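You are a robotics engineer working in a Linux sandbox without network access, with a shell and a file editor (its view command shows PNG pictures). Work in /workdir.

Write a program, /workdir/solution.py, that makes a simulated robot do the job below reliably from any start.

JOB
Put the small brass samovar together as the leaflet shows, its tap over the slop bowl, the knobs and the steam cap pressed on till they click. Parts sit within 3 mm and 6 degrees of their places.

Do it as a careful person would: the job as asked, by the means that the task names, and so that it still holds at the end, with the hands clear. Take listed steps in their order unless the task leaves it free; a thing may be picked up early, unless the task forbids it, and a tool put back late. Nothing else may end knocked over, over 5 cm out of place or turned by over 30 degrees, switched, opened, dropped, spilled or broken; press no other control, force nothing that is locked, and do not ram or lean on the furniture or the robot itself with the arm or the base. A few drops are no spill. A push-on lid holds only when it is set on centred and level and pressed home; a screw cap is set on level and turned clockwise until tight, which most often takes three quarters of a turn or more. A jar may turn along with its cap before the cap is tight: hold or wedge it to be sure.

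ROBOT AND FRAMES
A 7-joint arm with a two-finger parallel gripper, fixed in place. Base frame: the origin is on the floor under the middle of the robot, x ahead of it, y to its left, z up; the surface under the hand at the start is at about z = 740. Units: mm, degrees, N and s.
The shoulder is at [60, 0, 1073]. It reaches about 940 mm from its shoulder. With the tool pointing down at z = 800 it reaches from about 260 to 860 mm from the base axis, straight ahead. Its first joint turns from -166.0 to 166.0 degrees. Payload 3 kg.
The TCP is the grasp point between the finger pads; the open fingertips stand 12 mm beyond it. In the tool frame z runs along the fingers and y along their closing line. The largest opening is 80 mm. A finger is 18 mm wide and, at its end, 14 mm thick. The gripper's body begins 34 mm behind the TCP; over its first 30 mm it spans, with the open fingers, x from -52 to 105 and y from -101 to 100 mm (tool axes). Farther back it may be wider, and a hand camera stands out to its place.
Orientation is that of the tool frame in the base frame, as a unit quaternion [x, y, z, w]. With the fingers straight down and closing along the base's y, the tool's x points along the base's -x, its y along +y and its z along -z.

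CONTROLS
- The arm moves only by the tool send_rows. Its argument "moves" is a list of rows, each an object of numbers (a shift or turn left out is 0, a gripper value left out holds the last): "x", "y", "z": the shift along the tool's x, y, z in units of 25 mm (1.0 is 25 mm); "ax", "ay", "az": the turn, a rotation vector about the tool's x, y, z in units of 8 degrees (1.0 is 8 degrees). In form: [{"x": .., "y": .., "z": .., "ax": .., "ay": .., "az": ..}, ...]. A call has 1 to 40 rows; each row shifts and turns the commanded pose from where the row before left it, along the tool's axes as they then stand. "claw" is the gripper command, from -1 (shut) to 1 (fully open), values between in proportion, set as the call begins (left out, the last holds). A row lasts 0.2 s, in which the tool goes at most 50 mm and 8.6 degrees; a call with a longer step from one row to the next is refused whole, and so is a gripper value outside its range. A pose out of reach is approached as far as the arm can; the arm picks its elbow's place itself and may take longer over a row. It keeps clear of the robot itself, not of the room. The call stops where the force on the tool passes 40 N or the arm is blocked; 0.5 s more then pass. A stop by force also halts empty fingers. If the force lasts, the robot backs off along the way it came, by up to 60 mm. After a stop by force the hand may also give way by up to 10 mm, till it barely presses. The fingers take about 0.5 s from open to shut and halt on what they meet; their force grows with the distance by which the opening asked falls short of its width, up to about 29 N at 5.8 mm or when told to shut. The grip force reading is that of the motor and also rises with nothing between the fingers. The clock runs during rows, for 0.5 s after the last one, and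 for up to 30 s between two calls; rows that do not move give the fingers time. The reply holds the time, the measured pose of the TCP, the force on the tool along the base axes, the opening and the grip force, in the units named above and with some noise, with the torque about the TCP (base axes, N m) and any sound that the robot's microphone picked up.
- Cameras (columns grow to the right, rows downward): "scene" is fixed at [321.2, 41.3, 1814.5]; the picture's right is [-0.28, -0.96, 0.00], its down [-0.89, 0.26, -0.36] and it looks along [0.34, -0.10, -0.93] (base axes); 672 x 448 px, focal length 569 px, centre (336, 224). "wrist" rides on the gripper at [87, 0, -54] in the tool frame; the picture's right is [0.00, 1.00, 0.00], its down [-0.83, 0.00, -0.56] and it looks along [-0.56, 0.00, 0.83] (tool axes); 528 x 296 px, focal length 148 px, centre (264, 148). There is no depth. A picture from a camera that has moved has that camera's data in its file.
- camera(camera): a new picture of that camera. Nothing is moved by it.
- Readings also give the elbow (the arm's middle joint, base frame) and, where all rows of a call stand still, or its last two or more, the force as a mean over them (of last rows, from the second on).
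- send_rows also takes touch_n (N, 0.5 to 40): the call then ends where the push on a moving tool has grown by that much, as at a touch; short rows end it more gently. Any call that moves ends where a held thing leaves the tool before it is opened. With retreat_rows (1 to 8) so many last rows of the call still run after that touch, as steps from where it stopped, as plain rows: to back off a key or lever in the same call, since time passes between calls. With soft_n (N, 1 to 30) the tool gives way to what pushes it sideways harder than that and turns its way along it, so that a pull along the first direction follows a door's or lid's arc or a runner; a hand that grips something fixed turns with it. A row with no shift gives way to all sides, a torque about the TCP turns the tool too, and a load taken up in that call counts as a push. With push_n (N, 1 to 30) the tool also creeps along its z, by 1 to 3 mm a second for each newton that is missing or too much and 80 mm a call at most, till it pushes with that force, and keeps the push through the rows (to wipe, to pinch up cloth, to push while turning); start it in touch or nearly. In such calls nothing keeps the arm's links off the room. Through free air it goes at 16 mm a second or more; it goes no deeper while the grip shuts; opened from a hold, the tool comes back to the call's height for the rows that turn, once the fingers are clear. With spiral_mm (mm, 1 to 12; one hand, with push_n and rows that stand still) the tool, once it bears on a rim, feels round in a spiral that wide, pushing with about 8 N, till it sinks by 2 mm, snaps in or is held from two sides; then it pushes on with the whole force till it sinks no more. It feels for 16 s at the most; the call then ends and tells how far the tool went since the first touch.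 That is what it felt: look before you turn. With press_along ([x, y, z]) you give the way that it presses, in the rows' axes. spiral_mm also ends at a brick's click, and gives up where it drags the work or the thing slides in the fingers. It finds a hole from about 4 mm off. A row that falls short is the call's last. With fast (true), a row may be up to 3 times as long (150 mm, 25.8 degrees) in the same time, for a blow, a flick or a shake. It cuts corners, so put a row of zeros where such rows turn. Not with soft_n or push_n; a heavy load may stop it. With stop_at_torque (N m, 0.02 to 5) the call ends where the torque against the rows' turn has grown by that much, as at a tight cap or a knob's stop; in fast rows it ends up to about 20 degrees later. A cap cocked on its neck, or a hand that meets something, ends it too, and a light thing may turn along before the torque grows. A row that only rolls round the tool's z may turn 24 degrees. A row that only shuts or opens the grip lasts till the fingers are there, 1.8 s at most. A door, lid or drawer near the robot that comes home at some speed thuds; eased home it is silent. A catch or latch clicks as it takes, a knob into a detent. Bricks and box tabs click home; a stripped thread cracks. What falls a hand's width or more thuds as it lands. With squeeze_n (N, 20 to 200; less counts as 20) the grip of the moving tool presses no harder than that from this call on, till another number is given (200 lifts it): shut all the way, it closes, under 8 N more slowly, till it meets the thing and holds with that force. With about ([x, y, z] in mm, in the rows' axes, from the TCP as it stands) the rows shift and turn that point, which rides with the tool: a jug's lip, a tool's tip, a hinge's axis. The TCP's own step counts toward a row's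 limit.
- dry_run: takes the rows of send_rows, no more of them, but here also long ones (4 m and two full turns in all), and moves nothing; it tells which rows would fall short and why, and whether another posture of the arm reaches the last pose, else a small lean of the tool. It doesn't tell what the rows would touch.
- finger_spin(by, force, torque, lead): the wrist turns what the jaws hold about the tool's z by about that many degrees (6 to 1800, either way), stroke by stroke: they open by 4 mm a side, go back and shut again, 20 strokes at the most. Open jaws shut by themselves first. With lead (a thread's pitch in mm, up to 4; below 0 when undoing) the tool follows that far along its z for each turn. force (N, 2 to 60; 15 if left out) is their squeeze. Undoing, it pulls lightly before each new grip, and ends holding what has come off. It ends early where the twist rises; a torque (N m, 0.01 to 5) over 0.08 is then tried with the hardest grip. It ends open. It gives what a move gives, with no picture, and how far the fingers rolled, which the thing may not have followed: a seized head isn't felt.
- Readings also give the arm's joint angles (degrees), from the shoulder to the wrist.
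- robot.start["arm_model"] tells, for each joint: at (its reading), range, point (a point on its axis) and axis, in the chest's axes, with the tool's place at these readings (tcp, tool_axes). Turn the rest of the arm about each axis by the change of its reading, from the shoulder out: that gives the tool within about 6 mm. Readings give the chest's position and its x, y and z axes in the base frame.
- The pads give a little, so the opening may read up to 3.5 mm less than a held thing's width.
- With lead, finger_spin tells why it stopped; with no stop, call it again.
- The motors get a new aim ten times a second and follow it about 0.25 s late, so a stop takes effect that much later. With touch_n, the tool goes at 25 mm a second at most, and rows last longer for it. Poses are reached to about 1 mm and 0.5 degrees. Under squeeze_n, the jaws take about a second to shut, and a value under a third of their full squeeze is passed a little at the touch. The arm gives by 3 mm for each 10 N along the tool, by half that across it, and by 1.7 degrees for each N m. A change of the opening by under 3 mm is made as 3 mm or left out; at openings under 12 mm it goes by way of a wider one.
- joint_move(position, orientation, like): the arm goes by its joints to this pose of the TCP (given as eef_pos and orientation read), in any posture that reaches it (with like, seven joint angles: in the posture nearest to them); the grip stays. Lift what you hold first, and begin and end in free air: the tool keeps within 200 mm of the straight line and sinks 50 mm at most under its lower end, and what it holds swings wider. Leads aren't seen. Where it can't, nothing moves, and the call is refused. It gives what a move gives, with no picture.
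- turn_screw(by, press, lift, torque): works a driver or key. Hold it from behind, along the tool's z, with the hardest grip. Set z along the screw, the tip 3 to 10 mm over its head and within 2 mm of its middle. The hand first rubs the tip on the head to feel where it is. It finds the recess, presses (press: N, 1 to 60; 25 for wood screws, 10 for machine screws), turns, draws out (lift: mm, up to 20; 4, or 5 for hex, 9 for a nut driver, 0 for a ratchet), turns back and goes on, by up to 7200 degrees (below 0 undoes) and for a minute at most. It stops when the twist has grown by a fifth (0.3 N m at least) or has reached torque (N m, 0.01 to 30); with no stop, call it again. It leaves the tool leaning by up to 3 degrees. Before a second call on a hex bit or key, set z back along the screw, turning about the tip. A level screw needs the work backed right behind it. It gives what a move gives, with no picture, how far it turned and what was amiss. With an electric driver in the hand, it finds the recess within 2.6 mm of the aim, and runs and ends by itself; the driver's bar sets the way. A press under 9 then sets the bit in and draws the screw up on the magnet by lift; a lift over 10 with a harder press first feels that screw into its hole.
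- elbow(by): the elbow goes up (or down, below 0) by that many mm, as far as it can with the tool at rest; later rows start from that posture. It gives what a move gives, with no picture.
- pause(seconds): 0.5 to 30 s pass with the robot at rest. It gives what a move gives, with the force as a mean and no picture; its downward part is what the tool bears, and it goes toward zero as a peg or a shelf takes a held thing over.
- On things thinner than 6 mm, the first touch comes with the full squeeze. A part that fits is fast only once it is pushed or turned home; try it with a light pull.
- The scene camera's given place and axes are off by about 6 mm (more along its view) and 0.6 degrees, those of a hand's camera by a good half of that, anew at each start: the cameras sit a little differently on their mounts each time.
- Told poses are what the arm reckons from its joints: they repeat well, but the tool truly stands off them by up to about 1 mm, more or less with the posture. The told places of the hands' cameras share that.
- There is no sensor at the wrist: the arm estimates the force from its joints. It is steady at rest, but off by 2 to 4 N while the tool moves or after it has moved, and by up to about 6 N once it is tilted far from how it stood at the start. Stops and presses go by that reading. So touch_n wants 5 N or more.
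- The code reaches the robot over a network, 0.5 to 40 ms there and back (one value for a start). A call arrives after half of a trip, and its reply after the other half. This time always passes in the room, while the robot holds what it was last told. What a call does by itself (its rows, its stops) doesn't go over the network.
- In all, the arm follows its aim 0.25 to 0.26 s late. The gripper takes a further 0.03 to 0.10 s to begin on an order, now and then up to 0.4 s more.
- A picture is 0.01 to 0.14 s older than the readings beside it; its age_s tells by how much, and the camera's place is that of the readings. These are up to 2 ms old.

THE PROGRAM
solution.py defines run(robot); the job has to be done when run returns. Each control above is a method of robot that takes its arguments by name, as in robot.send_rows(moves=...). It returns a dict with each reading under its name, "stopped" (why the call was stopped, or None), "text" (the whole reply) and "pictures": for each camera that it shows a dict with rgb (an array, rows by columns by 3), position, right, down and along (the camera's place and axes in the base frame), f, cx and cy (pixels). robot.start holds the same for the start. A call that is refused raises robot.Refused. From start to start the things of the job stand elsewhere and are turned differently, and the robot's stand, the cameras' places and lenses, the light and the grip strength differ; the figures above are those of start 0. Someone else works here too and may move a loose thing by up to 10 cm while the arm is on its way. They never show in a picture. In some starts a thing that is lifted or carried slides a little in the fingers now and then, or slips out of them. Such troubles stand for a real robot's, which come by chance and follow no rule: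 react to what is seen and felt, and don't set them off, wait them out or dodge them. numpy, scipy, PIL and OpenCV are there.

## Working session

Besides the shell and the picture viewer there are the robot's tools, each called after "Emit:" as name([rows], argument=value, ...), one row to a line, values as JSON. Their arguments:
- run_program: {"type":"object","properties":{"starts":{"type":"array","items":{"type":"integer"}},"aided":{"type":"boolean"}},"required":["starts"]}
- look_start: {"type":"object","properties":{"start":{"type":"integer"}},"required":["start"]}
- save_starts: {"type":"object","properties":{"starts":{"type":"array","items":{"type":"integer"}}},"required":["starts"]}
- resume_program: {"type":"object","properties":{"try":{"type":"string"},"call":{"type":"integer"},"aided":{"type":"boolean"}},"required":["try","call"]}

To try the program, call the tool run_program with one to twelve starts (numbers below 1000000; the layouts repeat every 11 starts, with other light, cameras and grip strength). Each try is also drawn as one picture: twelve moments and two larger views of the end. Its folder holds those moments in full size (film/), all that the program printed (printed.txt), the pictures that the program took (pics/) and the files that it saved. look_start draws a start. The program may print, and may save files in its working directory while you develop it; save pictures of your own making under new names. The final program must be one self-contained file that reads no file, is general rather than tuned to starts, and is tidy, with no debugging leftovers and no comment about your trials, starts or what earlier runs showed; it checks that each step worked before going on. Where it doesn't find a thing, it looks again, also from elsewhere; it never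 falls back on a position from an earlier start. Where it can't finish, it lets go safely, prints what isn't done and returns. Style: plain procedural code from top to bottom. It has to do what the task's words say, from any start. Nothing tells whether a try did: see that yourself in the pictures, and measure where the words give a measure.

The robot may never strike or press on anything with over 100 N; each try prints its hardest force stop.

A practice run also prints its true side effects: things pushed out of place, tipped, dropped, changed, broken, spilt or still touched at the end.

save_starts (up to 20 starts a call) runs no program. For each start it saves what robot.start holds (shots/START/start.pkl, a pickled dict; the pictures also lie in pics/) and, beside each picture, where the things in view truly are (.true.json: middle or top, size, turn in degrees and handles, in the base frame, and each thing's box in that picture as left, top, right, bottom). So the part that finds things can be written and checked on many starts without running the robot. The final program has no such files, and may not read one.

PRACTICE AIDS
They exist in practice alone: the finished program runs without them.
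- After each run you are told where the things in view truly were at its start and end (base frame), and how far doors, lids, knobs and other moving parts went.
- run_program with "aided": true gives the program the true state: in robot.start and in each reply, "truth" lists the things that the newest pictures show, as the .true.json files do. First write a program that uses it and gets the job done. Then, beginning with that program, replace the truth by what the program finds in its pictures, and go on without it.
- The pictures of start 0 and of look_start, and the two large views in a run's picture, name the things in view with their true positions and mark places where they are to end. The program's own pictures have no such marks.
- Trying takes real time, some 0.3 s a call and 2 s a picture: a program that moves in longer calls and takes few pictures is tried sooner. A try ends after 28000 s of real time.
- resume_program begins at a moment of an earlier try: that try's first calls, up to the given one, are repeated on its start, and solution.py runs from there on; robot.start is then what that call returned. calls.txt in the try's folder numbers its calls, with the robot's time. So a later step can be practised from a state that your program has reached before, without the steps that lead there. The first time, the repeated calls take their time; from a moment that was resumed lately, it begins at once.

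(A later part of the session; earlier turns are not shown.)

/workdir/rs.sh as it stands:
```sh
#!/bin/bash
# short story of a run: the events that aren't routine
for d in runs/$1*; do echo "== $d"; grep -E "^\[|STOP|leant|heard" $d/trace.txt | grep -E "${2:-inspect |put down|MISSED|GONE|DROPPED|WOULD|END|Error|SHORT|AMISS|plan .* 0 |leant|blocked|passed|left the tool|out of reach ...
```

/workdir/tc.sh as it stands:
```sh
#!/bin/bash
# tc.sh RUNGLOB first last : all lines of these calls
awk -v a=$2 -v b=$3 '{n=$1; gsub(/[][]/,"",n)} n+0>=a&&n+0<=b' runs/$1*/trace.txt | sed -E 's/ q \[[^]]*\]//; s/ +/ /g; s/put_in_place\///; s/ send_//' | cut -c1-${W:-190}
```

Emit:
run_program(starts=[77,78,79,80,81,82,83,84,85,86,87,88], aided=true)

```text
start 77: the program ran to its end; ended at 898 s after 490 calls; force stops 0; side effects: none; picture: runs/044_start77/film.png
truly, at the start (base frame, mm): samovar stand middle [755.0, 3.0, 753.0], turned -100.0 degrees; slop bowl middle [536.0, 48.0, 753.0], turned -57.0 degrees; ash cup middle [545.0, 226.0, 751.0], turned -72.0 degrees; draught collar middle [677.0, 235.0, 762.0], turned -79.0 degrees; fire grate middle [575.0, 393.0, 751.0], turned -100.0 degrees; samovar body middle [835.0, 233.0, 788.0], turned -100.0 degrees; fire tube middle [698.0, 310.0, 808.0], turned -92.0 degrees; tap key middle [549.0, -101.0, 772.0], turned -86.0 degrees; rim ring middle [857.0, -187.0, 748.0], turned -91.0 degrees; brass lid middle [838.0, -335.0, 753.0], turned -65.0 degrees; samovar crown middle [737.0, -151.0, 760.0], turned -89.0 degrees; flowered teapot middle [688.0, -262.0, 768.0], turned -85.0 degrees; leaf sieve middle [717.0, -369.0, 760.0], turned -85.0 degrees; china lid middle [557.0, -360.0, 754.0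], turned -92.0 degrees; lid knob middle [648.0, -146.0, 751.0], turned -59.0 degrees; lid knob middle [470.0, -189.0, 751.0], turned -96.0 degrees
truly, at the end (base frame, mm): samovar stand middle [755.0, 3.0, 753.0], turned -100.0 degrees; slop bowl middle [688.0, 15.0, 757.0], turned -52.0 degrees; draught collar middle [791.0, -4.0, 778.0], turned -134.0 degrees; samovar body middle [765.0, 0.0, 838.0], turned -99.0 degrees; tap key middle [707.0, 10.0, 842.0], turned -101.0 degrees; rim ring middle [790.0, -5.0, 887.0], turned -131.0 degrees; brass lid middle [790.0, -4.0, 903.0], turned -101.0 degrees; samovar crown middle [790.0, -4.0, 936.0], turned -160.0 degrees; flowered teapot middle [791.0, -3.0, 974.0], turned -101.0 degrees; leaf sieve middle [791.0, -4.0, 992.0], turned 95.0 degrees; china lid middle [791.0, -5.0, 1019.0], turned -57.0 degrees; lid knob middle [782.0, -44.0, 912.0], turned 51.0 degrees; lid knob middle [798.0, 37.0, 912.0], turned 13.0 degrees; key block middle [549.0, -101.0, 753.0], turned -86.0 degrees

start 78: the program ran to its end; ended at 760 s after 417 calls; force stops 0; side effects: none; picture: runs/044_start78/film.png
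truly, at the start (base frame, mm): samovar stand middle [792.0, 18.0, 753.0], turned -85.0 degrees; slop bowl middle [617.0, 101.0, 753.0], turned -71.0 degrees; ash cup middle [498.0, 184.0, 751.0], turned -65.0 degrees; draught collar middle [481.0, 264.0, 762.0], turned -114.0 degrees; fire grate middle [609.0, 349.0, 751.0], turned -123.0 degrees; samovar body middle [793.0, 219.0, 788.0], turned -87.0 degrees; fire tube middle [733.0, 405.0, 808.0], turned -71.0 degrees; tap key middle [505.0, -29.0, 772.0], turned -117.0 degrees; rim ring middle [838.0, -194.0, 748.0], turned -81.0 degrees; brass lid middle [845.0, -346.0, 753.0], turned -89.0 degrees; samovar crown middle [611.0, -96.0, 760.0], turned -69.0 degrees; flowered teapot middle [679.0, -257.0, 768.0], turned -104.0 degrees; leaf sieve middle [730.0, -368.0, 760.0], turned -87.0 degrees; china lid middle [496.0, -366.0, 754.0], turned -59.0 degrees; lid knob middle [495.0, -136.0, 751.0], turned -74.0 degrees; lid knob middle [601.0, -225.0, 751.0], turned -73.0 degrees
truly, at the end (base frame, mm): samovar stand middle [792.0, 18.0, 753.0], turned -85.0 degrees; slop bowl middle [725.0, 12.0, 757.0], turned -81.0 degrees; draught collar middle [829.0, 21.0, 778.0], turned -138.0 degrees; samovar body middle [803.0, 18.0, 838.0], turned -85.0 degrees; tap key middle [745.0, 13.0, 842.0], turned -85.0 degrees; rim ring middle [829.0, 21.0, 887.0], turned -138.0 degrees; brass lid middle [829.0, 21.0, 903.0], turned -85.0 degrees; samovar crown middle [828.0, 21.0, 936.0], turned -48.0 degrees; flowered teapot middle [828.0, 21.0, 974.0], turned -85.0 degrees; leaf sieve middle [828.0, 21.0, 992.0], turned -52.0 degrees; china lid middle [828.0, 21.0, 1019.0], turned -9.0 degrees; lid knob middle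 [826.0, 62.0, 912.0], turned -144.0 degrees; lid knob middle [832.0, -20.0, 912.0], turned -113.0 degrees; steam cap middle [870.0, 24.0, 910.0], turned -72.0 degrees; key block middle [505.0, -29.0, 753.0], turned -117.0 degrees

start 79: the program ran to its end; ended at 783 s after 425 calls; force stops 0; side effects: none; picture: runs/044_start79/film.png
truly, at the start (base frame, mm): samovar stand middle [771.0, -14.0, 753.0], turned -92.0 degrees; slop bowl middle [531.0, 26.0, 753.0], turned -62.0 degrees; ash cup middle [503.0, 168.0, 751.0], turned -87.0 degrees; draught collar middle [536.0, 309.0, 762.0], turned -99.0 degrees; fire grate middle [499.0, 399.0, 751.0], turned -126.0 degrees; samovar body middle [738.0, 225.0, 788.0], turned -87.0 degrees; fire tube middle [898.0, 268.0, 808.0], turned -101.0 degrees; tap key middle [591.0, -123.0, 772.0], turned -81.0 degrees; rim ring middle [831.0, -190.0, 748.0], turned -82.0 degrees; brass lid middle [802.0, -343.0, 753.0], turned -80.0 degrees; samovar crown middle [698.0, -146.0, 760.0], turned -89.0 degrees; flowered teapot middle [656.0, -285.0, 768.0], turned -91.0 degrees; leaf sieve middle [683.0, -389.0, 760.0], turned -81.0 degrees; china lid middle [497.0, -283.0, 754.0], turned -67.0 degrees; lid knob middle [497.0, -100.0, 751.0], turned -126.0 degrees; lid knob middle [534.0, -222.0, 751.0], turned -94.0 degrees
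truly, at the end (base frame, mm): samovar stand middle [771.0, -14.0, 753.0], turned -92.0 degrees; slop bowl middle [703.0, -11.0, 757.0], turned -64.0 degrees; draught collar middle [807.0, -15.0, 778.0], turned -129.0 degrees; samovar body middle [781.0, -13.0, 838.0], turned -93.0 degrees; tap key middle [723.0, -10.0, 842.0], turned -95.0 degrees; rim ring middle [807.0, -14.0, 887.0], turned -145.0 degrees; brass lid middle [806.0, -14.0, 903.0], turned -90.0 degrees; samovar crown middle [807.0, -14.0, 936.0], turned -90.0 degrees; flowered teapot middle [806.0, -14.0, 974.0], turned -92.0 degrees; leaf sieve middle [808.0, -15.0, 992.0], turned -49.0 degrees; china lid middle [807.0, -15.0, 1019.0], turned -23.0 degrees; lid knob middle [806.0, 27.0, 912.0], turned 173.0 degrees; lid knob middle [805.0, -55.0, 912.0], turned 175.0 degrees; key block middle [591.0, -123.0, 753.0], turned -81.0 degrees

start 80: the program ran to its end; ended at 911 s after 495 calls; force stops 0; side effects: none; picture: runs/044_start80/film.png
truly, at the start (base frame, mm): samovar stand middle [751.0, 9.0, 753.0], turned -87.0 degrees; slop bowl middle [570.0, 49.0, 753.0], turned -83.0 degrees; ash cup middle [670.0, 196.0, 751.0], turned -93.0 degrees; draught collar middle [511.0, 278.0, 762.0], turned -102.0 degrees; fire grate middle [641.0, 348.0, 751.0], turned -67.0 degrees; samovar body middle [817.0, 228.0, 788.0], turned -98.0 degrees; fire tube middle [697.0, 420.0, 808.0], turned -101.0 degrees; tap key middle [568.0, -79.0, 772.0], turned -112.0 degrees; rim ring middle [845.0, -158.0, 748.0], turned -100.0 degrees; brass lid middle [839.0, -352.0, 753.0], turned -105.0 degrees; samovar crown middle [705.0, -131.0, 760.0], turned -88.0 degrees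; flowered teapot middle [698.0, -272.0, 768.0], turned -100.0 degrees; leaf sieve middle [703.0, -416.0, 760.0], turned -119.0 degrees; china lid middle [474.0, -342.0, 754.0], turned -63.0 degrees; lid knob middle [554.0, -140.0, 751.0], turned -95.0 degrees; lid knob middle [573.0, -288.0, 751.0], turned -75.0 degrees
truly, at the end (base frame, mm): samovar stand middle [751.0, 9.0, 753.0], turned -87.0 degrees; slop bowl middle [684.0, 5.0, 757.0], turned -80.0 degrees; draught collar middle [787.0, 10.0, 778.0], turned -130.0 degrees; samovar body middle [761.0, 8.0, 838.0], turned -87.0 degrees; tap key middle [704.0, 6.0, 842.0], turned -85.0 degrees; rim ring middle [786.0, 11.0, 887.0], turned -158.0 degrees; brass lid middle [786.0, 11.0, 903.0], turned -86.0 degrees; samovar crown middle [787.0, 11.0, 936.0], turned -100.0 degrees; flowered teapot middle [788.0, 11.0, 974.0], turned -88.0 degrees; leaf sieve middle [787.0, 11.0, 992.0], turned -86.0 degrees; china lid middle [786.0, 10.0, 1019.0], turned -12.0 degrees; lid knob middle [783.0, 52.0, 912.0], turned -126.0 degrees; lid knob middle [789.0, -30.0, 912.0], turned -117.0 degrees; key block middle [568.0, -79.0, 753.0], turned -112.0 degrees

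start 81: the program ran to its end; ended at 708 s after 393 calls; force stops 0; side effects: none; picture: runs/044_start81/film.png
truly, at the start (base frame, mm): samovar stand middle [713.0, 12.0, 753.0], turned -90.0 degrees; slop bowl middle [534.0, 45.0, 753.0], turned -121.0 degrees; ash cup middle [550.0, 252.0, 751.0], turned -117.0 degrees; draught collar middle [465.0, 249.0, 762.0], turned -129.0 degrees; fire grate middle [574.0, 439.0, 751.0], turned -67.0 degrees; samovar body middle [753.0, 223.0, 788.0], turned -85.0 degrees; fire tube middle [844.0, 363.0, 808.0], turned -93.0 degrees; tap key middle [534.0, -88.0, 772.0], turned -118.0 degrees; rim ring middle [840.0, -166.0, 748.0], turned -87.0 degrees; brass lid middle [834.0, -345.0, 753.0], turned -88.0 degrees; samovar crown middle [630.0, -126.0, 760.0], turned -60.0 degrees; flowered teapot middle [705.0, -258.0, 768.0], turned -87.0 degrees; leaf sieve middle [674.0, -432.0, 760.0], turned -105.0 degrees; china lid middle [532.0, -388.0, 754.0], turned -84.0 degrees; lid knob middle [628.0, -224.0, 751.0], turned -82.0 degrees; lid knob middle [484.0, -168.0, 751.0], turned -109.0 degrees
truly, at the end (base frame, mm): samovar stand middle [713.0, 12.0, 753.0], turned -90.0 degrees; slop bowl middle [646.0, 12.0, 757.0], turned -121.0 degrees; draught collar middle [749.0, 12.0, 778.0], turned -159.0 degrees; samovar body middle [724.0, 11.0, 838.0], turned -90.0 degrees; tap key middle [665.0, 11.0, 842.0], turned -91.0 degrees; rim ring middle [750.0, 12.0, 887.0], turned -149.0 degrees; brass lid middle [748.0, 12.0, 903.0], turned -89.0 degrees; samovar crown middle [749.0, 11.0, 936.0], turned -46.0 degrees; flowered teapot middle [749.0, 12.0, 974.0], turned -90.0 degrees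; leaf sieve middle [748.0, 11.0, 992.0], turned -75.0 degrees; china lid middle [749.0, 11.0, 1019.0], turned -39.0 degrees; lid knob middle [749.0, -29.0, 912.0], turned -157.0 degrees; lid knob middle [748.0, 53.0, 912.0], turned -171.0 degrees; key block middle [534.0, -88.0, 753.0], turned -118.0 degrees

start 82: the program ran to its end; ended at 924 s after 507 calls; force stops 0; side effects: none; picture: runs/044_start82/film.png
truly, at the start (base frame, mm): samovar stand middle [693.0, 6.0, 753.0], turned -92.0 degrees; slop bowl middle [527.0, 55.0, 753.0], turned -68.0 degrees; ash cup middle [611.0, 184.0, 751.0], turned -119.0 degrees; draught collar middle [486.0, 268.0, 762.0], turned -78.0 degrees; fire grate middle [637.0, 361.0, 751.0], turned -92.0 degrees; samovar body middle [759.0, 207.0, 788.0], turned -110.0 degrees; fire tube middle [750.0, 437.0, 808.0], turned -88.0 degrees; tap key middle [513.0, -41.0, 772.0], turned -84.0 degrees; rim ring middle [825.0, -171.0, 748.0], turned -104.0 degrees; brass lid middle [856.0, -336.0, 753.0], turned -98.0 degrees; samovar crown middle [644.0, -133.0, 760.0], turned -92.0 degrees; flowered teapot middle [649.0, -249.0, 768.0], turned -88.0 degrees; leaf sieve middle [709.0, -427.0, 760.0], turned -121.0 degrees; china lid middle [461.0, -360.0, 754.0], turned -64.0 degrees; lid knob middle [543.0, -229.0, 751.0], turned -88.0 degrees; lid knob middle [479.0, -174.0, 751.0], turned -106.0 degrees
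truly, at the end (base frame, mm): samovar stand middle [693.0, 6.0, 753.0], turned -92.0 degrees; slop bowl middle [625.0, 9.0, 757.0], turned -101.0 degrees; draught collar middle [729.0, 4.0, 778.0], turned -110.0 degrees; samovar body middle [703.0, 6.0, 838.0], turned -93.0 degrees; tap key middle [645.0, 9.0, 842.0], turned -96.0 degrees; rim ring middle [729.0, 4.0, 887.0], turned -168.0 degrees; brass lid middle [729.0, 5.0, 903.0], turned -95.0 degrees; samovar crown middle [729.0, 4.0, 936.0], turned -110.0 degrees; flowered teapot middle [728.0, 4.0, 974.0], turned -94.0 degrees; leaf sieve middle [729.0, 3.0, 992.0], turned -94.0 degrees; china lid middle [730.0, 4.0, 1019.0], turned -22.0 degrees; lid knob middle [726.0, -36.0, 912.0], turned -136.0 degrees; lid knob middle [733.0, 46.0, 912.0], turned -4.0 degrees; key block middle [513.0, -41.0, 753.0], turned -84.0 degrees

start 83: the program ran to its end; ended at 863 s after 466 calls; force stops 0; side effects: none; picture: runs/044_start83/film.png
truly, at the start (base frame, mm): samovar stand middle [756.0, -12.0, 753.0], turned -91.0 degrees; slop bowl middle [620.0, 121.0, 753.0], turned -82.0 degrees; ash cup middle [628.0, 247.0, 751.0], turned -94.0 degrees; draught collar middle [488.0, 246.0, 762.0], turned -67.0 degrees; fire grate middle [498.0, 383.0, 751.0], turned -72.0 degrees; samovar body middle [786.0, 225.0, 788.0], turned -80.0 degrees; fire tube middle [831.0, 392.0, 808.0], turned -107.0 degrees; tap key middle [526.0, 17.0, 772.0], turned -114.0 degrees; rim ring middle [805.0, -185.0, 748.0], turned -95.0 degrees; brass lid middle [834.0, -334.0, 753.0], turned -113.0 degrees; samovar crown middle [671.0, -144.0, 760.0], turned -95.0 degrees; flowered teapot middle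 [657.0, -260.0, 768.0], turned -101.0 degrees; leaf sieve middle [706.0, -403.0, 760.0], turned -69.0 degrees; china lid middle [484.0, -274.0, 754.0], turned -125.0 degrees; lid knob middle [577.0, -125.0, 751.0], turned -67.0 degrees; lid knob middle [574.0, -205.0, 751.0], turned -97.0 degrees
truly, at the end (base frame, mm): samovar stand middle [756.0, -12.0, 753.0], turned -91.0 degrees; slop bowl middle [688.0, -11.0, 757.0], turned -98.0 degrees; draught collar middle [792.0, -13.0, 778.0], turned -97.0 degrees; samovar body middle [767.0, -12.0, 838.0], turned -92.0 degrees; tap key middle [708.0, -10.0, 842.0], turned -94.0 degrees; rim ring middle [792.0, -13.0, 887.0], turned -81.0 degrees; brass lid middle [791.0, -13.0, 903.0], turned -89.0 degrees; samovar crown middle [792.0, -13.0, 936.0], turned -81.0 degrees; flowered teapot middle [791.0, -13.0, 974.0], turned -91.0 degrees; leaf sieve middle [791.0, -13.0, 992.0], turned -40.0 degrees; china lid middle [792.0, -13.0, 1019.0], turned -96.0 degrees; lid knob middle [791.0, 28.0, 912.0], turned 23.0 degrees; lid knob middle [792.0, -54.0, 912.0], turned -55.0 degrees; key block middle [526.0, 17.0, 753.0], turned -114.0 degrees

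start 84: the program ran to its end; ended at 716 s after 401 calls; force stops 0; side effects: none; picture: runs/044_start84/film.png
truly, at the start (base frame, mm): samovar stand middle [745.0, 4.0, 753.0], turned -88.0 degrees; slop bowl middle [542.0, 121.0, 753.0], turned -114.0 degrees; ash cup middle [636.0, 200.0, 751.0], turned -72.0 degrees; draught collar middle [524.0, 323.0, 762.0], turned -69.0 degrees; fire grate middle [568.0, 411.0, 751.0], turned -63.0 degrees; samovar body middle [791.0, 227.0, 788.0], turned -79.0 degrees; fire tube middle [709.0, 390.0, 808.0], turned -65.0 degrees; tap key middle [515.0, -46.0, 772.0], turned -103.0 degrees; rim ring middle [835.0, -212.0, 748.0], turned -78.0 degrees; brass lid middle [836.0, -355.0, 753.0], turned -86.0 degrees; samovar crown middle [628.0, -123.0, 760.0], turned -98.0 degrees; flowered teapot middle [655.0, -256.0, 768.0], turned -94.0 degrees; leaf sieve middle [700.0, -397.0, 760.0], turned -118.0 degrees; china lid middle [523.0, -349.0, 754.0], turned -114.0 degrees; lid knob middle [543.0, -142.0, 751.0], turned -80.0 degrees; lid knob middle [485.0, -150.0, 751.0], turned -98.0 degrees
truly, at the end (base frame, mm): samovar stand middle [745.0, 4.0, 753.0], turned -88.0 degrees; slop bowl middle [678.0, 2.0, 757.0], turned -127.0 degrees; draught collar middle [782.0, 6.0, 778.0], turned -97.0 degrees; samovar body middle [757.0, 5.0, 838.0], turned -88.0 degrees; tap key middle [698.0, 3.0, 842.0], turned -88.0 degrees; rim ring middle [782.0, 6.0, 887.0], turned -107.0 degrees; brass lid middle [783.0, 6.0, 903.0], turned -89.0 degrees; samovar crown middle [782.0, 6.0, 936.0], turned -80.0 degrees; flowered teapot middle [782.0, 6.0, 974.0], turned -88.0 degrees; leaf sieve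 middle [782.0, 6.0, 992.0], turned -87.0 degrees; china lid middle [782.0, 7.0, 1019.0], turned -82.0 degrees; lid knob middle [782.0, 47.0, 912.0], turned -138.0 degrees; lid knob middle [784.0, -35.0, 912.0], turned -171.0 degrees; key block middle [515.0, -46.0, 753.0], turned -103.0 degrees

start 85: the program ran to its end; ended at 920 s after 480 calls; force stops 0; side effects: none; picture: runs/044_start85/film.png
truly, at the start (base frame, mm): samovar stand middle [719.0, 13.0, 753.0], turned -89.0 degrees; slop bowl middle [539.0, 113.0, 753.0], turned -84.0 degrees; ash cup middle [526.0, 233.0, 751.0], turned -70.0 degrees; draught collar middle [606.0, 319.0, 762.0], turned -62.0 degrees; fire grate middle [707.0, 448.0, 751.0], turned -62.0 degrees; samovar body middle [771.0, 222.0, 788.0], turned -109.0 degrees; fire tube middle [696.0, 371.0, 808.0], turned -110.0 degrees; tap key middle [525.0, -20.0, 772.0], turned -94.0 degrees; rim ring middle [842.0, -151.0, 748.0], turned -63.0 degrees; brass lid middle [815.0, -335.0, 753.0], turned -56.0 degrees; samovar crown middle [676.0, -108.0, 760.0], turned -82.0 degrees; flowered teapot middle [664.0, -251.0, 768.0], turned -104.0 degrees; leaf sieve middle [658.0, -362.0, 760.0], turned -83.0 degrees; china lid middle [487.0, -298.0, 754.0], turned -96.0 degrees; lid knob middle [575.0, -165.0, 751.0], turned -59.0 degrees; lid knob middle [575.0, -275.0, 751.0], turned -112.0 degrees
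truly, at the end (base frame, mm): samovar stand middle [719.0, 13.0, 753.0], turned -89.0 degrees; slop bowl middle [651.0, 12.0, 757.0], turned -99.0 degrees; draught collar middle [755.0, 13.0, 778.0], turned -91.0 degrees; samovar body middle [731.0, 13.0, 838.0], turned -88.0 degrees; tap key middle [672.0, 12.0, 842.0], turned -89.0 degrees; rim ring middle [756.0, 14.0, 887.0], turned -122.0 degrees; brass lid middle [756.0, 14.0, 903.0], turned -91.0 degrees; samovar crown middle [756.0, 14.0, 936.0], turned -125.0 degrees; flowered teapot middle [756.0, 15.0, 974.0], turned -89.0 degrees; leaf sieve middle [755.0, 14.0, 992.0], turned -52.0 degrees; china lid middle [756.0, 14.0, 1019.0], turned -64.0 degrees; lid knob middle [757.0, 55.0, 912.0], turned 45.0 degrees; lid knob middle [755.0, -27.0, 912.0], turned -44.0 degrees; key block middle [525.0, -20.0, 753.0], turned -94.0 degrees

start 86: the program ran to its end; ended at 723 s after 393 calls; force stops 0; side effects: none; picture: runs/044_start86/film.png
truly, at the start (base frame, mm): samovar stand middle [740.0, 10.0, 753.0], turned -86.0 degrees; slop bowl middle [543.0, 4.0, 753.0], turned -89.0 degrees; ash cup middle [471.0, 168.0, 751.0], turned -56.0 degrees; draught collar middle [491.0, 296.0, 762.0], turned -84.0 degrees; fire grate middle [630.0, 315.0, 751.0], turned -70.0 degrees; samovar body middle [808.0, 222.0, 788.0], turned -118.0 degrees; fire tube middle [732.0, 431.0, 808.0], turned -122.0 degrees; tap key middle [569.0, -74.0, 772.0], turned -97.0 degrees; rim ring middle [849.0, -149.0, 748.0], turned -99.0 degrees; brass lid middle [798.0, -339.0, 753.0], turned -88.0 degrees; samovar crown middle [697.0, -141.0, 760.0], turned -85.0 degrees; flowered teapot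 middle [668.0, -259.0, 768.0], turned -95.0 degrees; leaf sieve middle [671.0, -374.0, 760.0], turned -80.0 degrees; china lid middle [557.0, -400.0, 754.0], turned -79.0 degrees; lid knob middle [499.0, -110.0, 751.0], turned -60.0 degrees; lid knob middle [629.0, -147.0, 751.0], turned -88.0 degrees
truly, at the end (base frame, mm): samovar stand middle [740.0, 10.0, 753.0], turned -86.0 degrees; slop bowl middle [673.0, 6.0, 757.0], turned -55.0 degrees; draught collar middle [776.0, 13.0, 778.0], turned -110.0 degrees; samovar body middle [751.0, 11.0, 838.0], turned -86.0 degrees; tap key middle [693.0, 6.0, 842.0], turned -87.0 degrees; rim ring middle [777.0, 13.0, 887.0], turned -155.0 degrees; brass lid middle [777.0, 14.0, 903.0], turned -86.0 degrees; samovar crown middle [776.0, 12.0, 936.0], turned -96.0 degrees; flowered teapot middle [776.0, 13.0, 974.0], turned -86.0 degrees; leaf sieve middle [776.0, 12.0, 992.0], turned -45.0 degrees; china lid middle [776.0, 12.0, 1019.0], turned -30.0 degrees; lid knob middle [774.0, 55.0, 912.0], turned 34.0 degrees; lid knob middle [779.0, -27.0, 912.0], turned -129.0 degrees; key block middle [569.0, -74.0, 753.0], turned -97.0 degrees

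start 87: the program ran to its end; ended at 736 s after 416 calls; force stops 0; side effects: none; picture: runs/044_start87/film.png
truly, at the start (base frame, mm): samovar stand middle [724.0, 15.0, 753.0], turned -90.0 degrees; slop bowl middle [568.0, 62.0, 753.0], turned -100.0 degrees; ash cup middle [631.0, 195.0, 751.0], turned -92.0 degrees; draught collar middle [539.0, 305.0, 762.0], turned -119.0 degrees; fire grate middle [632.0, 407.0, 751.0], turned -88.0 degrees; samovar body middle [776.0, 199.0, 788.0], turned -95.0 degrees; fire tube middle [810.0, 391.0, 808.0], turned -127.0 degrees; tap key middle [527.0, -41.0, 772.0], turned -82.0 degrees; rim ring middle [802.0, -166.0, 748.0], turned -82.0 degrees; brass lid middle [804.0, -375.0, 753.0], turned -80.0 degrees; samovar crown middle [688.0, -118.0, 760.0], turned -92.0 degrees; flowered teapot middle [672.0, -246.0, 768.0], turned -88.0 degrees; leaf sieve middle [694.0, -385.0, 760.0], turned -112.0 degrees; china lid middle [580.0, -386.0, 754.0], turned -56.0 degrees; lid knob middle [466.0, -84.0, 751.0], turned -121.0 degrees; lid knob middle [621.0, -147.0, 751.0], turned -63.0 degrees
truly, at the end (base frame, mm): samovar stand middle [724.0, 15.0, 753.0], turned -90.0 degrees; slop bowl middle [656.0, 15.0, 757.0], turned -115.0 degrees; draught collar middle [760.0, 16.0, 778.0], turned -119.0 degrees; samovar body middle [735.0, 16.0, 838.0], turned -91.0 degrees; tap key middle [677.0, 17.0, 842.0], turned -92.0 degrees; rim ring middle [759.0, 16.0, 887.0], turned -112.0 degrees; brass lid middle [760.0, 16.0, 903.0], turned -91.0 degrees; samovar crown middle [760.0, 16.0, 936.0], turned -122.0 degrees; flowered teapot middle [761.0, 15.0, 974.0], turned -91.0 degrees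; leaf sieve middle [761.0, 15.0, 992.0], turned -82.0 degrees; china lid middle [761.0, 15.0, 1019.0], turned -25.0 degrees; lid knob middle [761.0, 57.0, 912.0], turned -33.0 degrees; lid knob middle [759.0, -25.0, 912.0], turned -122.0 degrees; key block middle [527.0, -41.0, 753.0], turned -82.0 degrees

start 88: the program ran to its end; ended at 833 s after 461 calls; force stops 1, the hardest at 40 N; side effects: none; picture: runs/044_start88/film.png
truly, at the start (base frame, mm): samovar stand middle [755.0, 3.0, 753.0], turned -100.0 degrees; slop bowl middle [536.0, 48.0, 753.0], turned -57.0 degrees; ash cup middle [545.0, 226.0, 751.0], turned -72.0 degrees; draught collar middle [677.0, 235.0, 762.0], turned -79.0 degrees; fire grate middle [575.0, 393.0, 751.0], turned -100.0 degrees; samovar body middle [835.0, 233.0, 788.0], turned -100.0 degrees; fire tube middle [698.0, 310.0, 808.0], turned -92.0 degrees; tap key middle [549.0, -101.0, 772.0], turned -86.0 degrees; rim ring middle [857.0, -187.0, 748.0], turned -91.0 degrees; brass lid middle [838.0, -335.0, 753.0], turned -65.0 degrees; samovar crown middle [737.0, -151.0, 760.0], turned -89.0 degrees; flowered teapot middle [688.0, -262.0, 768.0], turned -85.0 degrees; leaf sieve middle [717.0, -369.0, 760.0], turned -85.0 degrees; china lid middle [557.0, -360.0, 754.0], turned -92.0 degrees; lid knob middle [648.0, -146.0, 751.0], turned -59.0 degrees; lid knob middle [470.0, -189.0, 751.0], turned -96.0 degrees
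truly, at the end (base frame, mm): samovar stand middle [755.0, 3.0, 753.0], turned -100.0 degrees; slop bowl middle [688.0, 15.0, 757.0], turned -82.0 degrees; draught collar middle [791.0, -4.0, 778.0], turned -130.0 degrees; samovar body middle [766.0, 1.0, 838.0], turned -100.0 degrees; tap key middle [708.0, 10.0, 842.0], turned -101.0 degrees; rim ring middle [791.0, -4.0, 887.0], turned -131.0 degrees; brass lid middle [791.0, -3.0, 903.0], turned -102.0 degrees; samovar crown middle [791.0, -4.0, 936.0], turned -160.0 degrees; flowered teapot middle [791.0, -3.0, 974.0], turned -100.0 degrees; leaf sieve middle [792.0, -3.0, 992.0], turned -50.0 degrees; china lid middle [791.0, -4.0, 1019.0], turned -57.0 degrees; lid knob middle [783.0, -43.0, 912.0], turned 21.0 degrees; lid knob middle [799.0, 37.0, 912.0], turned 5.0 degrees; steam cap middle [831.0, -11.0, 910.0], turned -54.0 degrees; key block middle [549.0, -101.0, 753.0], turned -86.0 degrees
```

```bash
cd /workdir; W=135 ./rs.sh '044_*' 'inspect |put down|MISSED|GONE|DROPPED|WOULD|END|Error|AMISS|RESEAT|TILTED|MAKE|pressed F|blocked|passed|out of reach|plan .* 0 ' | grep -v elbow; python3 dev_off.py '044_' 2>/dev/null | tail -13
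```

```text
== runs/044_start77
[339] DROPPED sieve [669.7 -214.1 755.6] yaw 13 tilt 0
[352] inspect sieve at [672.3 -226.9 760.5] 0.80 [671.9 -227.3 740. ] t0 d0 TRUE [672.0, -227.0, 760.0] t0
[362] DROPPED sieve [688.3 -140. 844.7] yaw 12 tilt 0
[374] inspect sieve at [688.9 -229. 759.5] 0.71 [690.1 -229.2 780.5] t180 d-129 TRUE [690.0, -229.0, 760.0] t180
[385] put down sieve ('[680. -240. 766.3] yaw -90 tilt 60', 'tilt 96')
[399] inspect sieve at [680. -221.6 764.7] 0.68 [683.4 -245.1 756.3] t78 d87 TRUE [685.0, -225.0, 760.0] t77
[409] put down sieve ('[680. -240. 777.1] yaw -90 tilt 64', 'tilt 10')
[422] inspect sieve at [679.6 -242.2 764.8] 0.80 [680.1 -245.3 740. ] t0 d0 TRUE [680.0, -245.0, 760.0] t0
[490] END built 16 pictures 135 cpu 131
== runs/044_start78
[156] GONE ['ring']
[167] inspect ring at [778.3 -208.8 748.9] 0.77 [778. -208.7 740. ] t0 d0 TRUE [778.0, -209.0, 748.0] t0
[417] END built 16 pictures 114 cpu 88
== runs/044_start79
[285] AMISS key
[285] RESEAT key
[362] DROPPED china lid [584.4 -239.3 755.4] yaw 13 tilt 0
[374] inspect china lid at [564.7 -242.3 749.5] 0.75 [565.9 -243. 740. ] t0 d0 TRUE [566.0, -244.0, 754.0] t0
[425] END built 16 pictures 116 cpu 112
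== runs/044_start80
[231] DROPPED knob [652.4 132. 849.6] yaw 174 tilt 0
[243] inspect knob at [607.8 124.8 750.3] 0.85 [609.7 138.7 747. ] t85 d-91 TRUE [609.0, 128.0, 749.0] t86
[254] put down knob ('[560. 160. 759.8] yaw 30 tilt 56', 'tilt 21')
[267] inspect knob at [555.7 157.9 751.8] 0.87 [561.2 159.3 740. ] t0 d0 TRUE [561.0, 160.0, 751.0] t0
[277] DROPPED knob [629.8 148. 820.2] yaw 53 tilt 0
[290] inspect knob at [638. 157.1 749. ] 0.79 [634.5 147.3 748. ] t86 d67 TRUE [639.0, 158.0, 749.0] t86
[300] put down knob ('[640. 200. 759.] yaw 30 tilt 28', 'tilt 10')
[314] inspect knob at [644.2 202.6 750.9] 0.84 [640.6 202. 740. ] t0 d0 TRUE [640.0, 202.0, 751.0] t0
[495] END built 16 pictures 137 cpu 118
== runs/044_start81
[393] END built 16 pictures 106 cpu 88
== runs/044_start82
[23] DROPPED ash cup [628.6 129.2 755.8] yaw -2 tilt 0
[36] inspect ash cup at [621.9 148.9 749.4] 0.77 [621.5 148.8 740. ] t0 d0 TRUE [621.0, 149.0, 751.0] t0
[101] DROPPED grate [605.9 324.8 755.9] yaw -1 tilt 0
[113] inspect grate at [618.8 354.2 744.1] 0.74 [619.5 353.5 740. ] t0 d0 TRUE [619.0, 354.0, 752.0] t0
[235] RESEAT lid
[253] RESEAT lid
[369] GONE ['crown']
[379] inspect crown at [584.4 -67.6 762. ] 0.70 [584.8 -68. 740. ] t0 d0 TRUE [585.0, -68.0, 760.0] t0
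[407] DROPPED teapot [614.1 -184.3 756.9] yaw 2 tilt 0
[420] inspect teapot at [628.7 -213.6 768.3] 0.62 [629.2 -212. 740. ] t0 d0 TRUE [629.0, -211.0, 768.0] t0
[507] END built 16 pictures 148 cpu 146
== runs/044_start83
[192] RESEAT lid
[278] inspect second knob at [573.2 -204.3 750.3] 0.56 [644. -208.5 740. ] t0 d0 TRUE [792.0, 27.0, 912.0] t0
[278] plan second knob 0 []
[278] plan second knob 0 []
[290] inspect second knob at [644.2 -209.2 751.7] 0.58 [643.5 -209. 740. ] t0 d0 TRUE [792.0, 27.0, 912.0] t0
[290] plan second knob 0 []
[290] plan second knob 0 []
[290] MAKE ROOM teapot for second knob
[300] put down teapot ('[560. -400. 800.4] yaw -30 tilt 0', 'tilt 0')
[314] inspect teapot at [560.7 -401.6 768.5] 0.47 [559.9 -400.5 740. ] t0 d0 TRUE [560.0, -400.0, 768.0] t0
[466] END built 16 pictures 130 cpu 158
== runs/044_start84
[401] END built 16 pictures 106 cpu 90
== runs/044_start85
[266] DROPPED second knob [640.7 -85.4 875.2] yaw -68 tilt 0
[278] inspect second knob at [579. -175.8 750.3] 0.88 [575.4 -163.6 748. ] t86 d-75 TRUE [755.0, 55.0, 912.0] t0
[289] put down second knob ('[440. -160. 759.8] yaw -60 tilt 56', 'tilt 34')
[301] inspect second knob at [348.1 28. 749. ] 0.84 [339.8 34. 748. ] t86 d-41 TRUE [755.0, 55.0, 912.0] t0
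[314] put down second knob ('[440. 160. 759.8] yaw 30 tilt 56', 'tilt 10')
[327] inspect second knob at [435.5 156.7 749.9] 0.72 [439.1 159.6 740. ] t0 d0 TRUE [755.0, 55.0, 912.0] t0
[480] END built 16 pictures 130 cpu 111
== runs/044_start86
[357] TILTED
[393] END built 16 pictures 106 cpu 96
== runs/044_start87
[191] RESEAT lid
[416] END built 16 pictures 111 cpu 94
== runs/044_start88
[38] assemble/pick_up/set_fingers send_ {'claw': -1.0} t 86.0 [535.9, 48.5, 761.5] F [1.8, 1.2, 0.5] w 57.0 36.6 STOP stopped in row 1:
[38] MISSED slop bowl 57.0 57
[52] inspect slop bowl at [535.4 49.3 753.5] 0.82 [535.9 48.9 740. ] t0 d0 TRUE [536.0, 48.0, 753.0] t0
[81] DROPPED collar [691.2 194.4 757.7] yaw -18 tilt 1
[93] inspect collar at [689.9 217.3 762.9] 0.59 [690.4 218. 740. ] t0 d0 TRUE [691.0, 218.0, 762.0] t0
[265] DROPPED knob [474. -44.5 756.6] yaw 45 tilt 0
[278] inspect knob at [455.3 -71.7 750.3] 0.81 [455.9 -71.5 740. ] t0 d0 TRUE [648.0, -146.0, 751.0] t0
[461] END built 16 pictures 128 cpu 129
slop bowl        mean [0.1 0.2] sd [0.5 0.3] max 1.0 >3: 0 of 12
draught collar   mean [ 0.  -0.1] sd [0.4 0.6] max 1.0 >3: 0 of 12
samovar body     mean [ 0.6 -0.1] sd [0.7 0.9] max 1.8 >3: 0 of 12
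tap key          mean [0.1 0.1] sd [0.5 1.3] max 2.4 >3: 0 of 12
fire tube        mean [-0.1  0. ] sd [0.7 0.6] max 1.5 >3: 0 of 12
rim ring         mean [0. 0.] sd [0.7 0.8] max 1.9 >3: 0 of 12
brass lid        mean [-0.2  0.3] sd [1.  0.6] max 1.9 >3: 0 of 12
steam cap        mean [0. 0.] sd [0. 0.] max 0.0 >3: 0 of 1
lid knob         mean [-0.1  0.4] sd [1.4 0.7] max 3.1 >3: 1 of 24
samovar crown    mean [-0.1 -0.1] sd [0.4 0.7] max 1.3 >3: 0 of 12
flowered teapot  mean [-0.1  0.3] sd [0.8 0.6] max 1.8 >3: 0 of 12
leaf sieve       mean [-0.  -0.2] sd [0.7 0.7] max 1.8 >3: 0 of 12
china lid        mean [ 0.1 -0.3] sd [0.6 0.8] max 1.9 >3: 0 of 12
```

```bash
cd /workdir; W=260 ./tc.sh 044_start88 31 40 | grep -v picture | cut -c1-260; W=150 ./tc.sh 044_start79 275 300 | grep -v picture | grep -v '^ ' | cut -c1-150; W=150 ./tc.sh 044_start82 228 270 | grep -v picture | grep -v '^ ' | cut -c1-150
```

```text
[31] fit ash cup match 0.29 loose 0.40 [ 1.9 0.3 -1.5 -1. -2.3 0. ]
[31] placed ash cup [ -0. 0.5 0. 0. 0. -15.1] match 0.29 err [-0.4 0.5 0. ]
[31] plan slop bowl 237 [('0.00', '[536.1 49.3 762. ] yaw -0 tilt 0', 15, 57)]
 [32] assemble/install/pick_up/travel {'claw': 0.95} t 80.8 [535.8, 49.8, 835.0] F [0.0, -0.4, 0.1] w 79.7 0.0 
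[33] fit slop bowl match 0.50 loose 0.52 [ 0.3 -0.1 0. -0.3 -0.6 0. ]
[33] sight slop bowl [535.3 48.8 740. ] yaw -0 tilt 0 match 0.50 shape 0.95 err [-0.7 0.8 0. ]
 [34] assemble/install/pick_up t 82.5 [535.0, 49.6, 790.8] F [0.6, -1.4, -0.6] w 79.7 0.0 
[35] fit slop bowl match 0.48 loose 0.51 [ 0.2 -0.2 -0.1 -0.6 -0.4 0. ]
[35] sight slop bowl [535.4 48.5 740. ] yaw -0 tilt 0 match 0.48 shape 0.93 err [-0.6 0.5 0. ]
 [36] assemble/install/pick_up t 83.4 [535.7, 48.9, 784.8] F [0.8, 0.1, -0.1] w 79.7 0.0 
 [37] assemble/install/pick_up {'touch_n': 9} t 85.1 [535.2, 48.4, 761.2] F [0.5, 1.0, 0.7] w 79.7 0.1 
 [38] assemble/install/pick_up/set_fingers {'claw': -1.0} t 86.0 [535.9, 48.5, 761.5] F [1.8, 1.2, 0.5] w 57.0 36.6 STOP stopped in row 1: the force on the tool passed its limit at 40 N (the readings are from af 
[38] MISSED slop bowl 57.0 57
 [39] assemble/install/pick_up/set_fingers {'claw': 0.95} t 87.3 [535.2, 48.7, 761.6] F [0.5, 1.3, 0.3] w 78.0 0.1 
 [40] assemble/install/pick_up t 88.5 [535.1, 48.4, 790.6] F [0.1, -0.9, 1.3] w 78.0 0.0 
[285] stack 4 [-0. -0.2 -0.1] match 0.26 err [-1. 0.4 0. ] -0.1
[285] fit key match 0.22 loose 0.25 [-0.6 -0.1 -1. 1.1 0.5 1.6]
[285] review key [ 0.5 -0.6 0. 0. 0. 171.4] match 0.22 err [-0.9 -0.3 0. ] 173.3
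[285] AMISS key
[285] RESEAT key
[285] plan key 11 [('3.15', '[722.1 -10.3 860.6] yaw -12 tilt 12', 180, 26.7)]
[289] fit key match 0.35 loose 0.36 [-0.4 0.9 -0.5 1.8 0.2 1.2]
[289] sight key [722.2 -9.7 816. ] yaw 177 tilt 0 match 0.35 shape 0.49 err [-0.8 0.3 -0. ] -177.7
[297] stack 3 [-0.2 -0.5 0. ] match 0.24 err [-1.1 0.2 0. ] -0.0
[297] fit lid match 0.26 loose 0.32 [-0.3 0. -1.4 -0. 0.6 -1.1]
[297] lid 2.3 match 0.31 err [-0.3 0. 0. ] -0.6
[297] review lid [-0.9 0.6 0. 0. 0. 1.4] match 0.26 err [-0.3 0. 0. ] -0.6
[297] plan crown 77 [('0.01', '[ 697.5 -146.2 776. ] yaw -0 tilt 0', 0, 58)]
[299] fit crown match 0.36 loose 0.39 [ 0.7 0. -0.2 -0.1 -1. 0. ]
[299] sight crown [ 697.6 -145.5 740. ] yaw -0 tilt 0 match 0.36 shape 0.91 err [-0.4 0.5 0. ]
[228] held lid [ 0.5 -0.8] match 0.29 [-0.1 -0.5 0.5] 0.33
[228] stack 1 [0.7 0.1 0.1] match 0.29 err [ 0.1 -0.8 0. ] -0.9
[228] guide tube [0.3 0.4 0. ] match 0.32 err [ 0.9 -0. 0. ]
[228] in sight 0.34
[231] lowered (0, 0) [-0.8 -1.7 2. ] -2.4
[235] fit lid match 0.29 loose 0.36 [-0.4 -0.1 -0.4 -0.1 1.8 -1.8]
[235] lid -0.4 match 0.29 err [ 0. -0.5 0. ] -0.7
[235] placed lid [-0.8 -1.5 0. 0. 0. -3.7] match 0.29 err [ 0. -0.5 0. ] -0.7
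[235] RESEAT lid
[235] plan lid 419 [('0.06', '[728. 3.5 917. ] yaw 18 tilt 0', 0, 48)]
[237] fit lid match 0.31 loose 0.36 [-0.5 -0.5 1.4 -0.8 -0. -0.7]
[237] sight lid [727.4 3.9 890. ] yaw -7 tilt 0 match 0.31 shape 0.78 err [-0.6 -0.1 0. ] -1.2
[237] lid -0.3 match 0.33 err [-0.6 -0.1 0. ] -1.5
[239] fit lid match 0.28 loose 0.33 [-0.6 -0.6 1.4 -0.6 0.4 2.2]
[239] sight lid [727.5 3.8 890. ] yaw -8 tilt 0 match 0.28 shape 0.82 err [-0.5 -0.2 0. ] -1.6
[239] lid 2.4 match 0.31 err [-0.5 -0.2 0. ] 0.8
[243] gripped lid 47.9 [-0.1 -0. 0.1 0.1 0.1 0.3] err [-1.1 -0.6 0. ] 0.9
[246] held lid [ 0.4 -0.2] match 0.29 [ 0.4 -0.3 -0.3] 0.30
[246] stack 1 [-0.9 -0.2 0.2] match 0.29 err [-1.5 -1. 0. ] -0.8
[246] guide tube [-3.1 -2.1 0. ] match 0.25 err [-2.9 -0.1 0. ]
[246] in sight 0.18
[249] lowered (0, 0) [-0.2 0.1 0.8] -2.5
[253] fit lid match 0.37 loose 0.43 [-0.6 0.1 -0.1 0.4 1.6 -0.5]
[253] lid 0.4 match 0.37 err [-0.2 0.9 0. ] -1.2
[253] placed lid [-0.1 0.9 0. 0. 0. -2.2] match 0.37 err [-0.2 0.9 0. ] -1.2
[253] RESEAT lid
[253] plan lid 419 [('0.06', '[728.8 5.9 917. ] yaw 20 tilt 0', 0, 48)]
[255] fit lid match 0.35 loose 0.37 [-0.5 -0.4 1.3 -0.8 -0.1 -0.7]
[255] sight lid [728.9 5.6 890. ] yaw -5 tilt 0 match 0.35 shape 0.78 err [-0.1 0.6 0. ] -1.3
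[255] lid 0.0 match 0.35 err [-0.1 0.6 0. ] -1.3
[257] fit lid match 0.33 loose 0.35 [-0.3 0.1 -0.3 0.4 0.9 0.9]
[257] sight lid [728.8 5.5 890. ] yaw -5 tilt 0 match 0.33 shape 0.82 err [-0.2 0.5 0. ] -0.8
[257] lid 0.7 match 0.33 err [-0.2 0.5 0. ] -0.1
[261] gripped lid 47.9 [-0.7 0.6 0.4 0.1 -0. 0.3] err [0.2 0.7 0. ] -1.0
[264] held lid [-0.3 0.4] match 0.31 [-0.3 0.4 0.2] 0.31
[264] stack 1 [-0.9 -0.1 0.7] match 0.30 err [-1.5 -0.9 0. ] -0.4
[264] guide tube [-3.6 -2.8 0. ] match 0.28 err [-3.6 0.5 0. ]
[264] in sight 0.17
[267] lowered (0, 0) [ 0.6 -1. 1.6] -3.5
```

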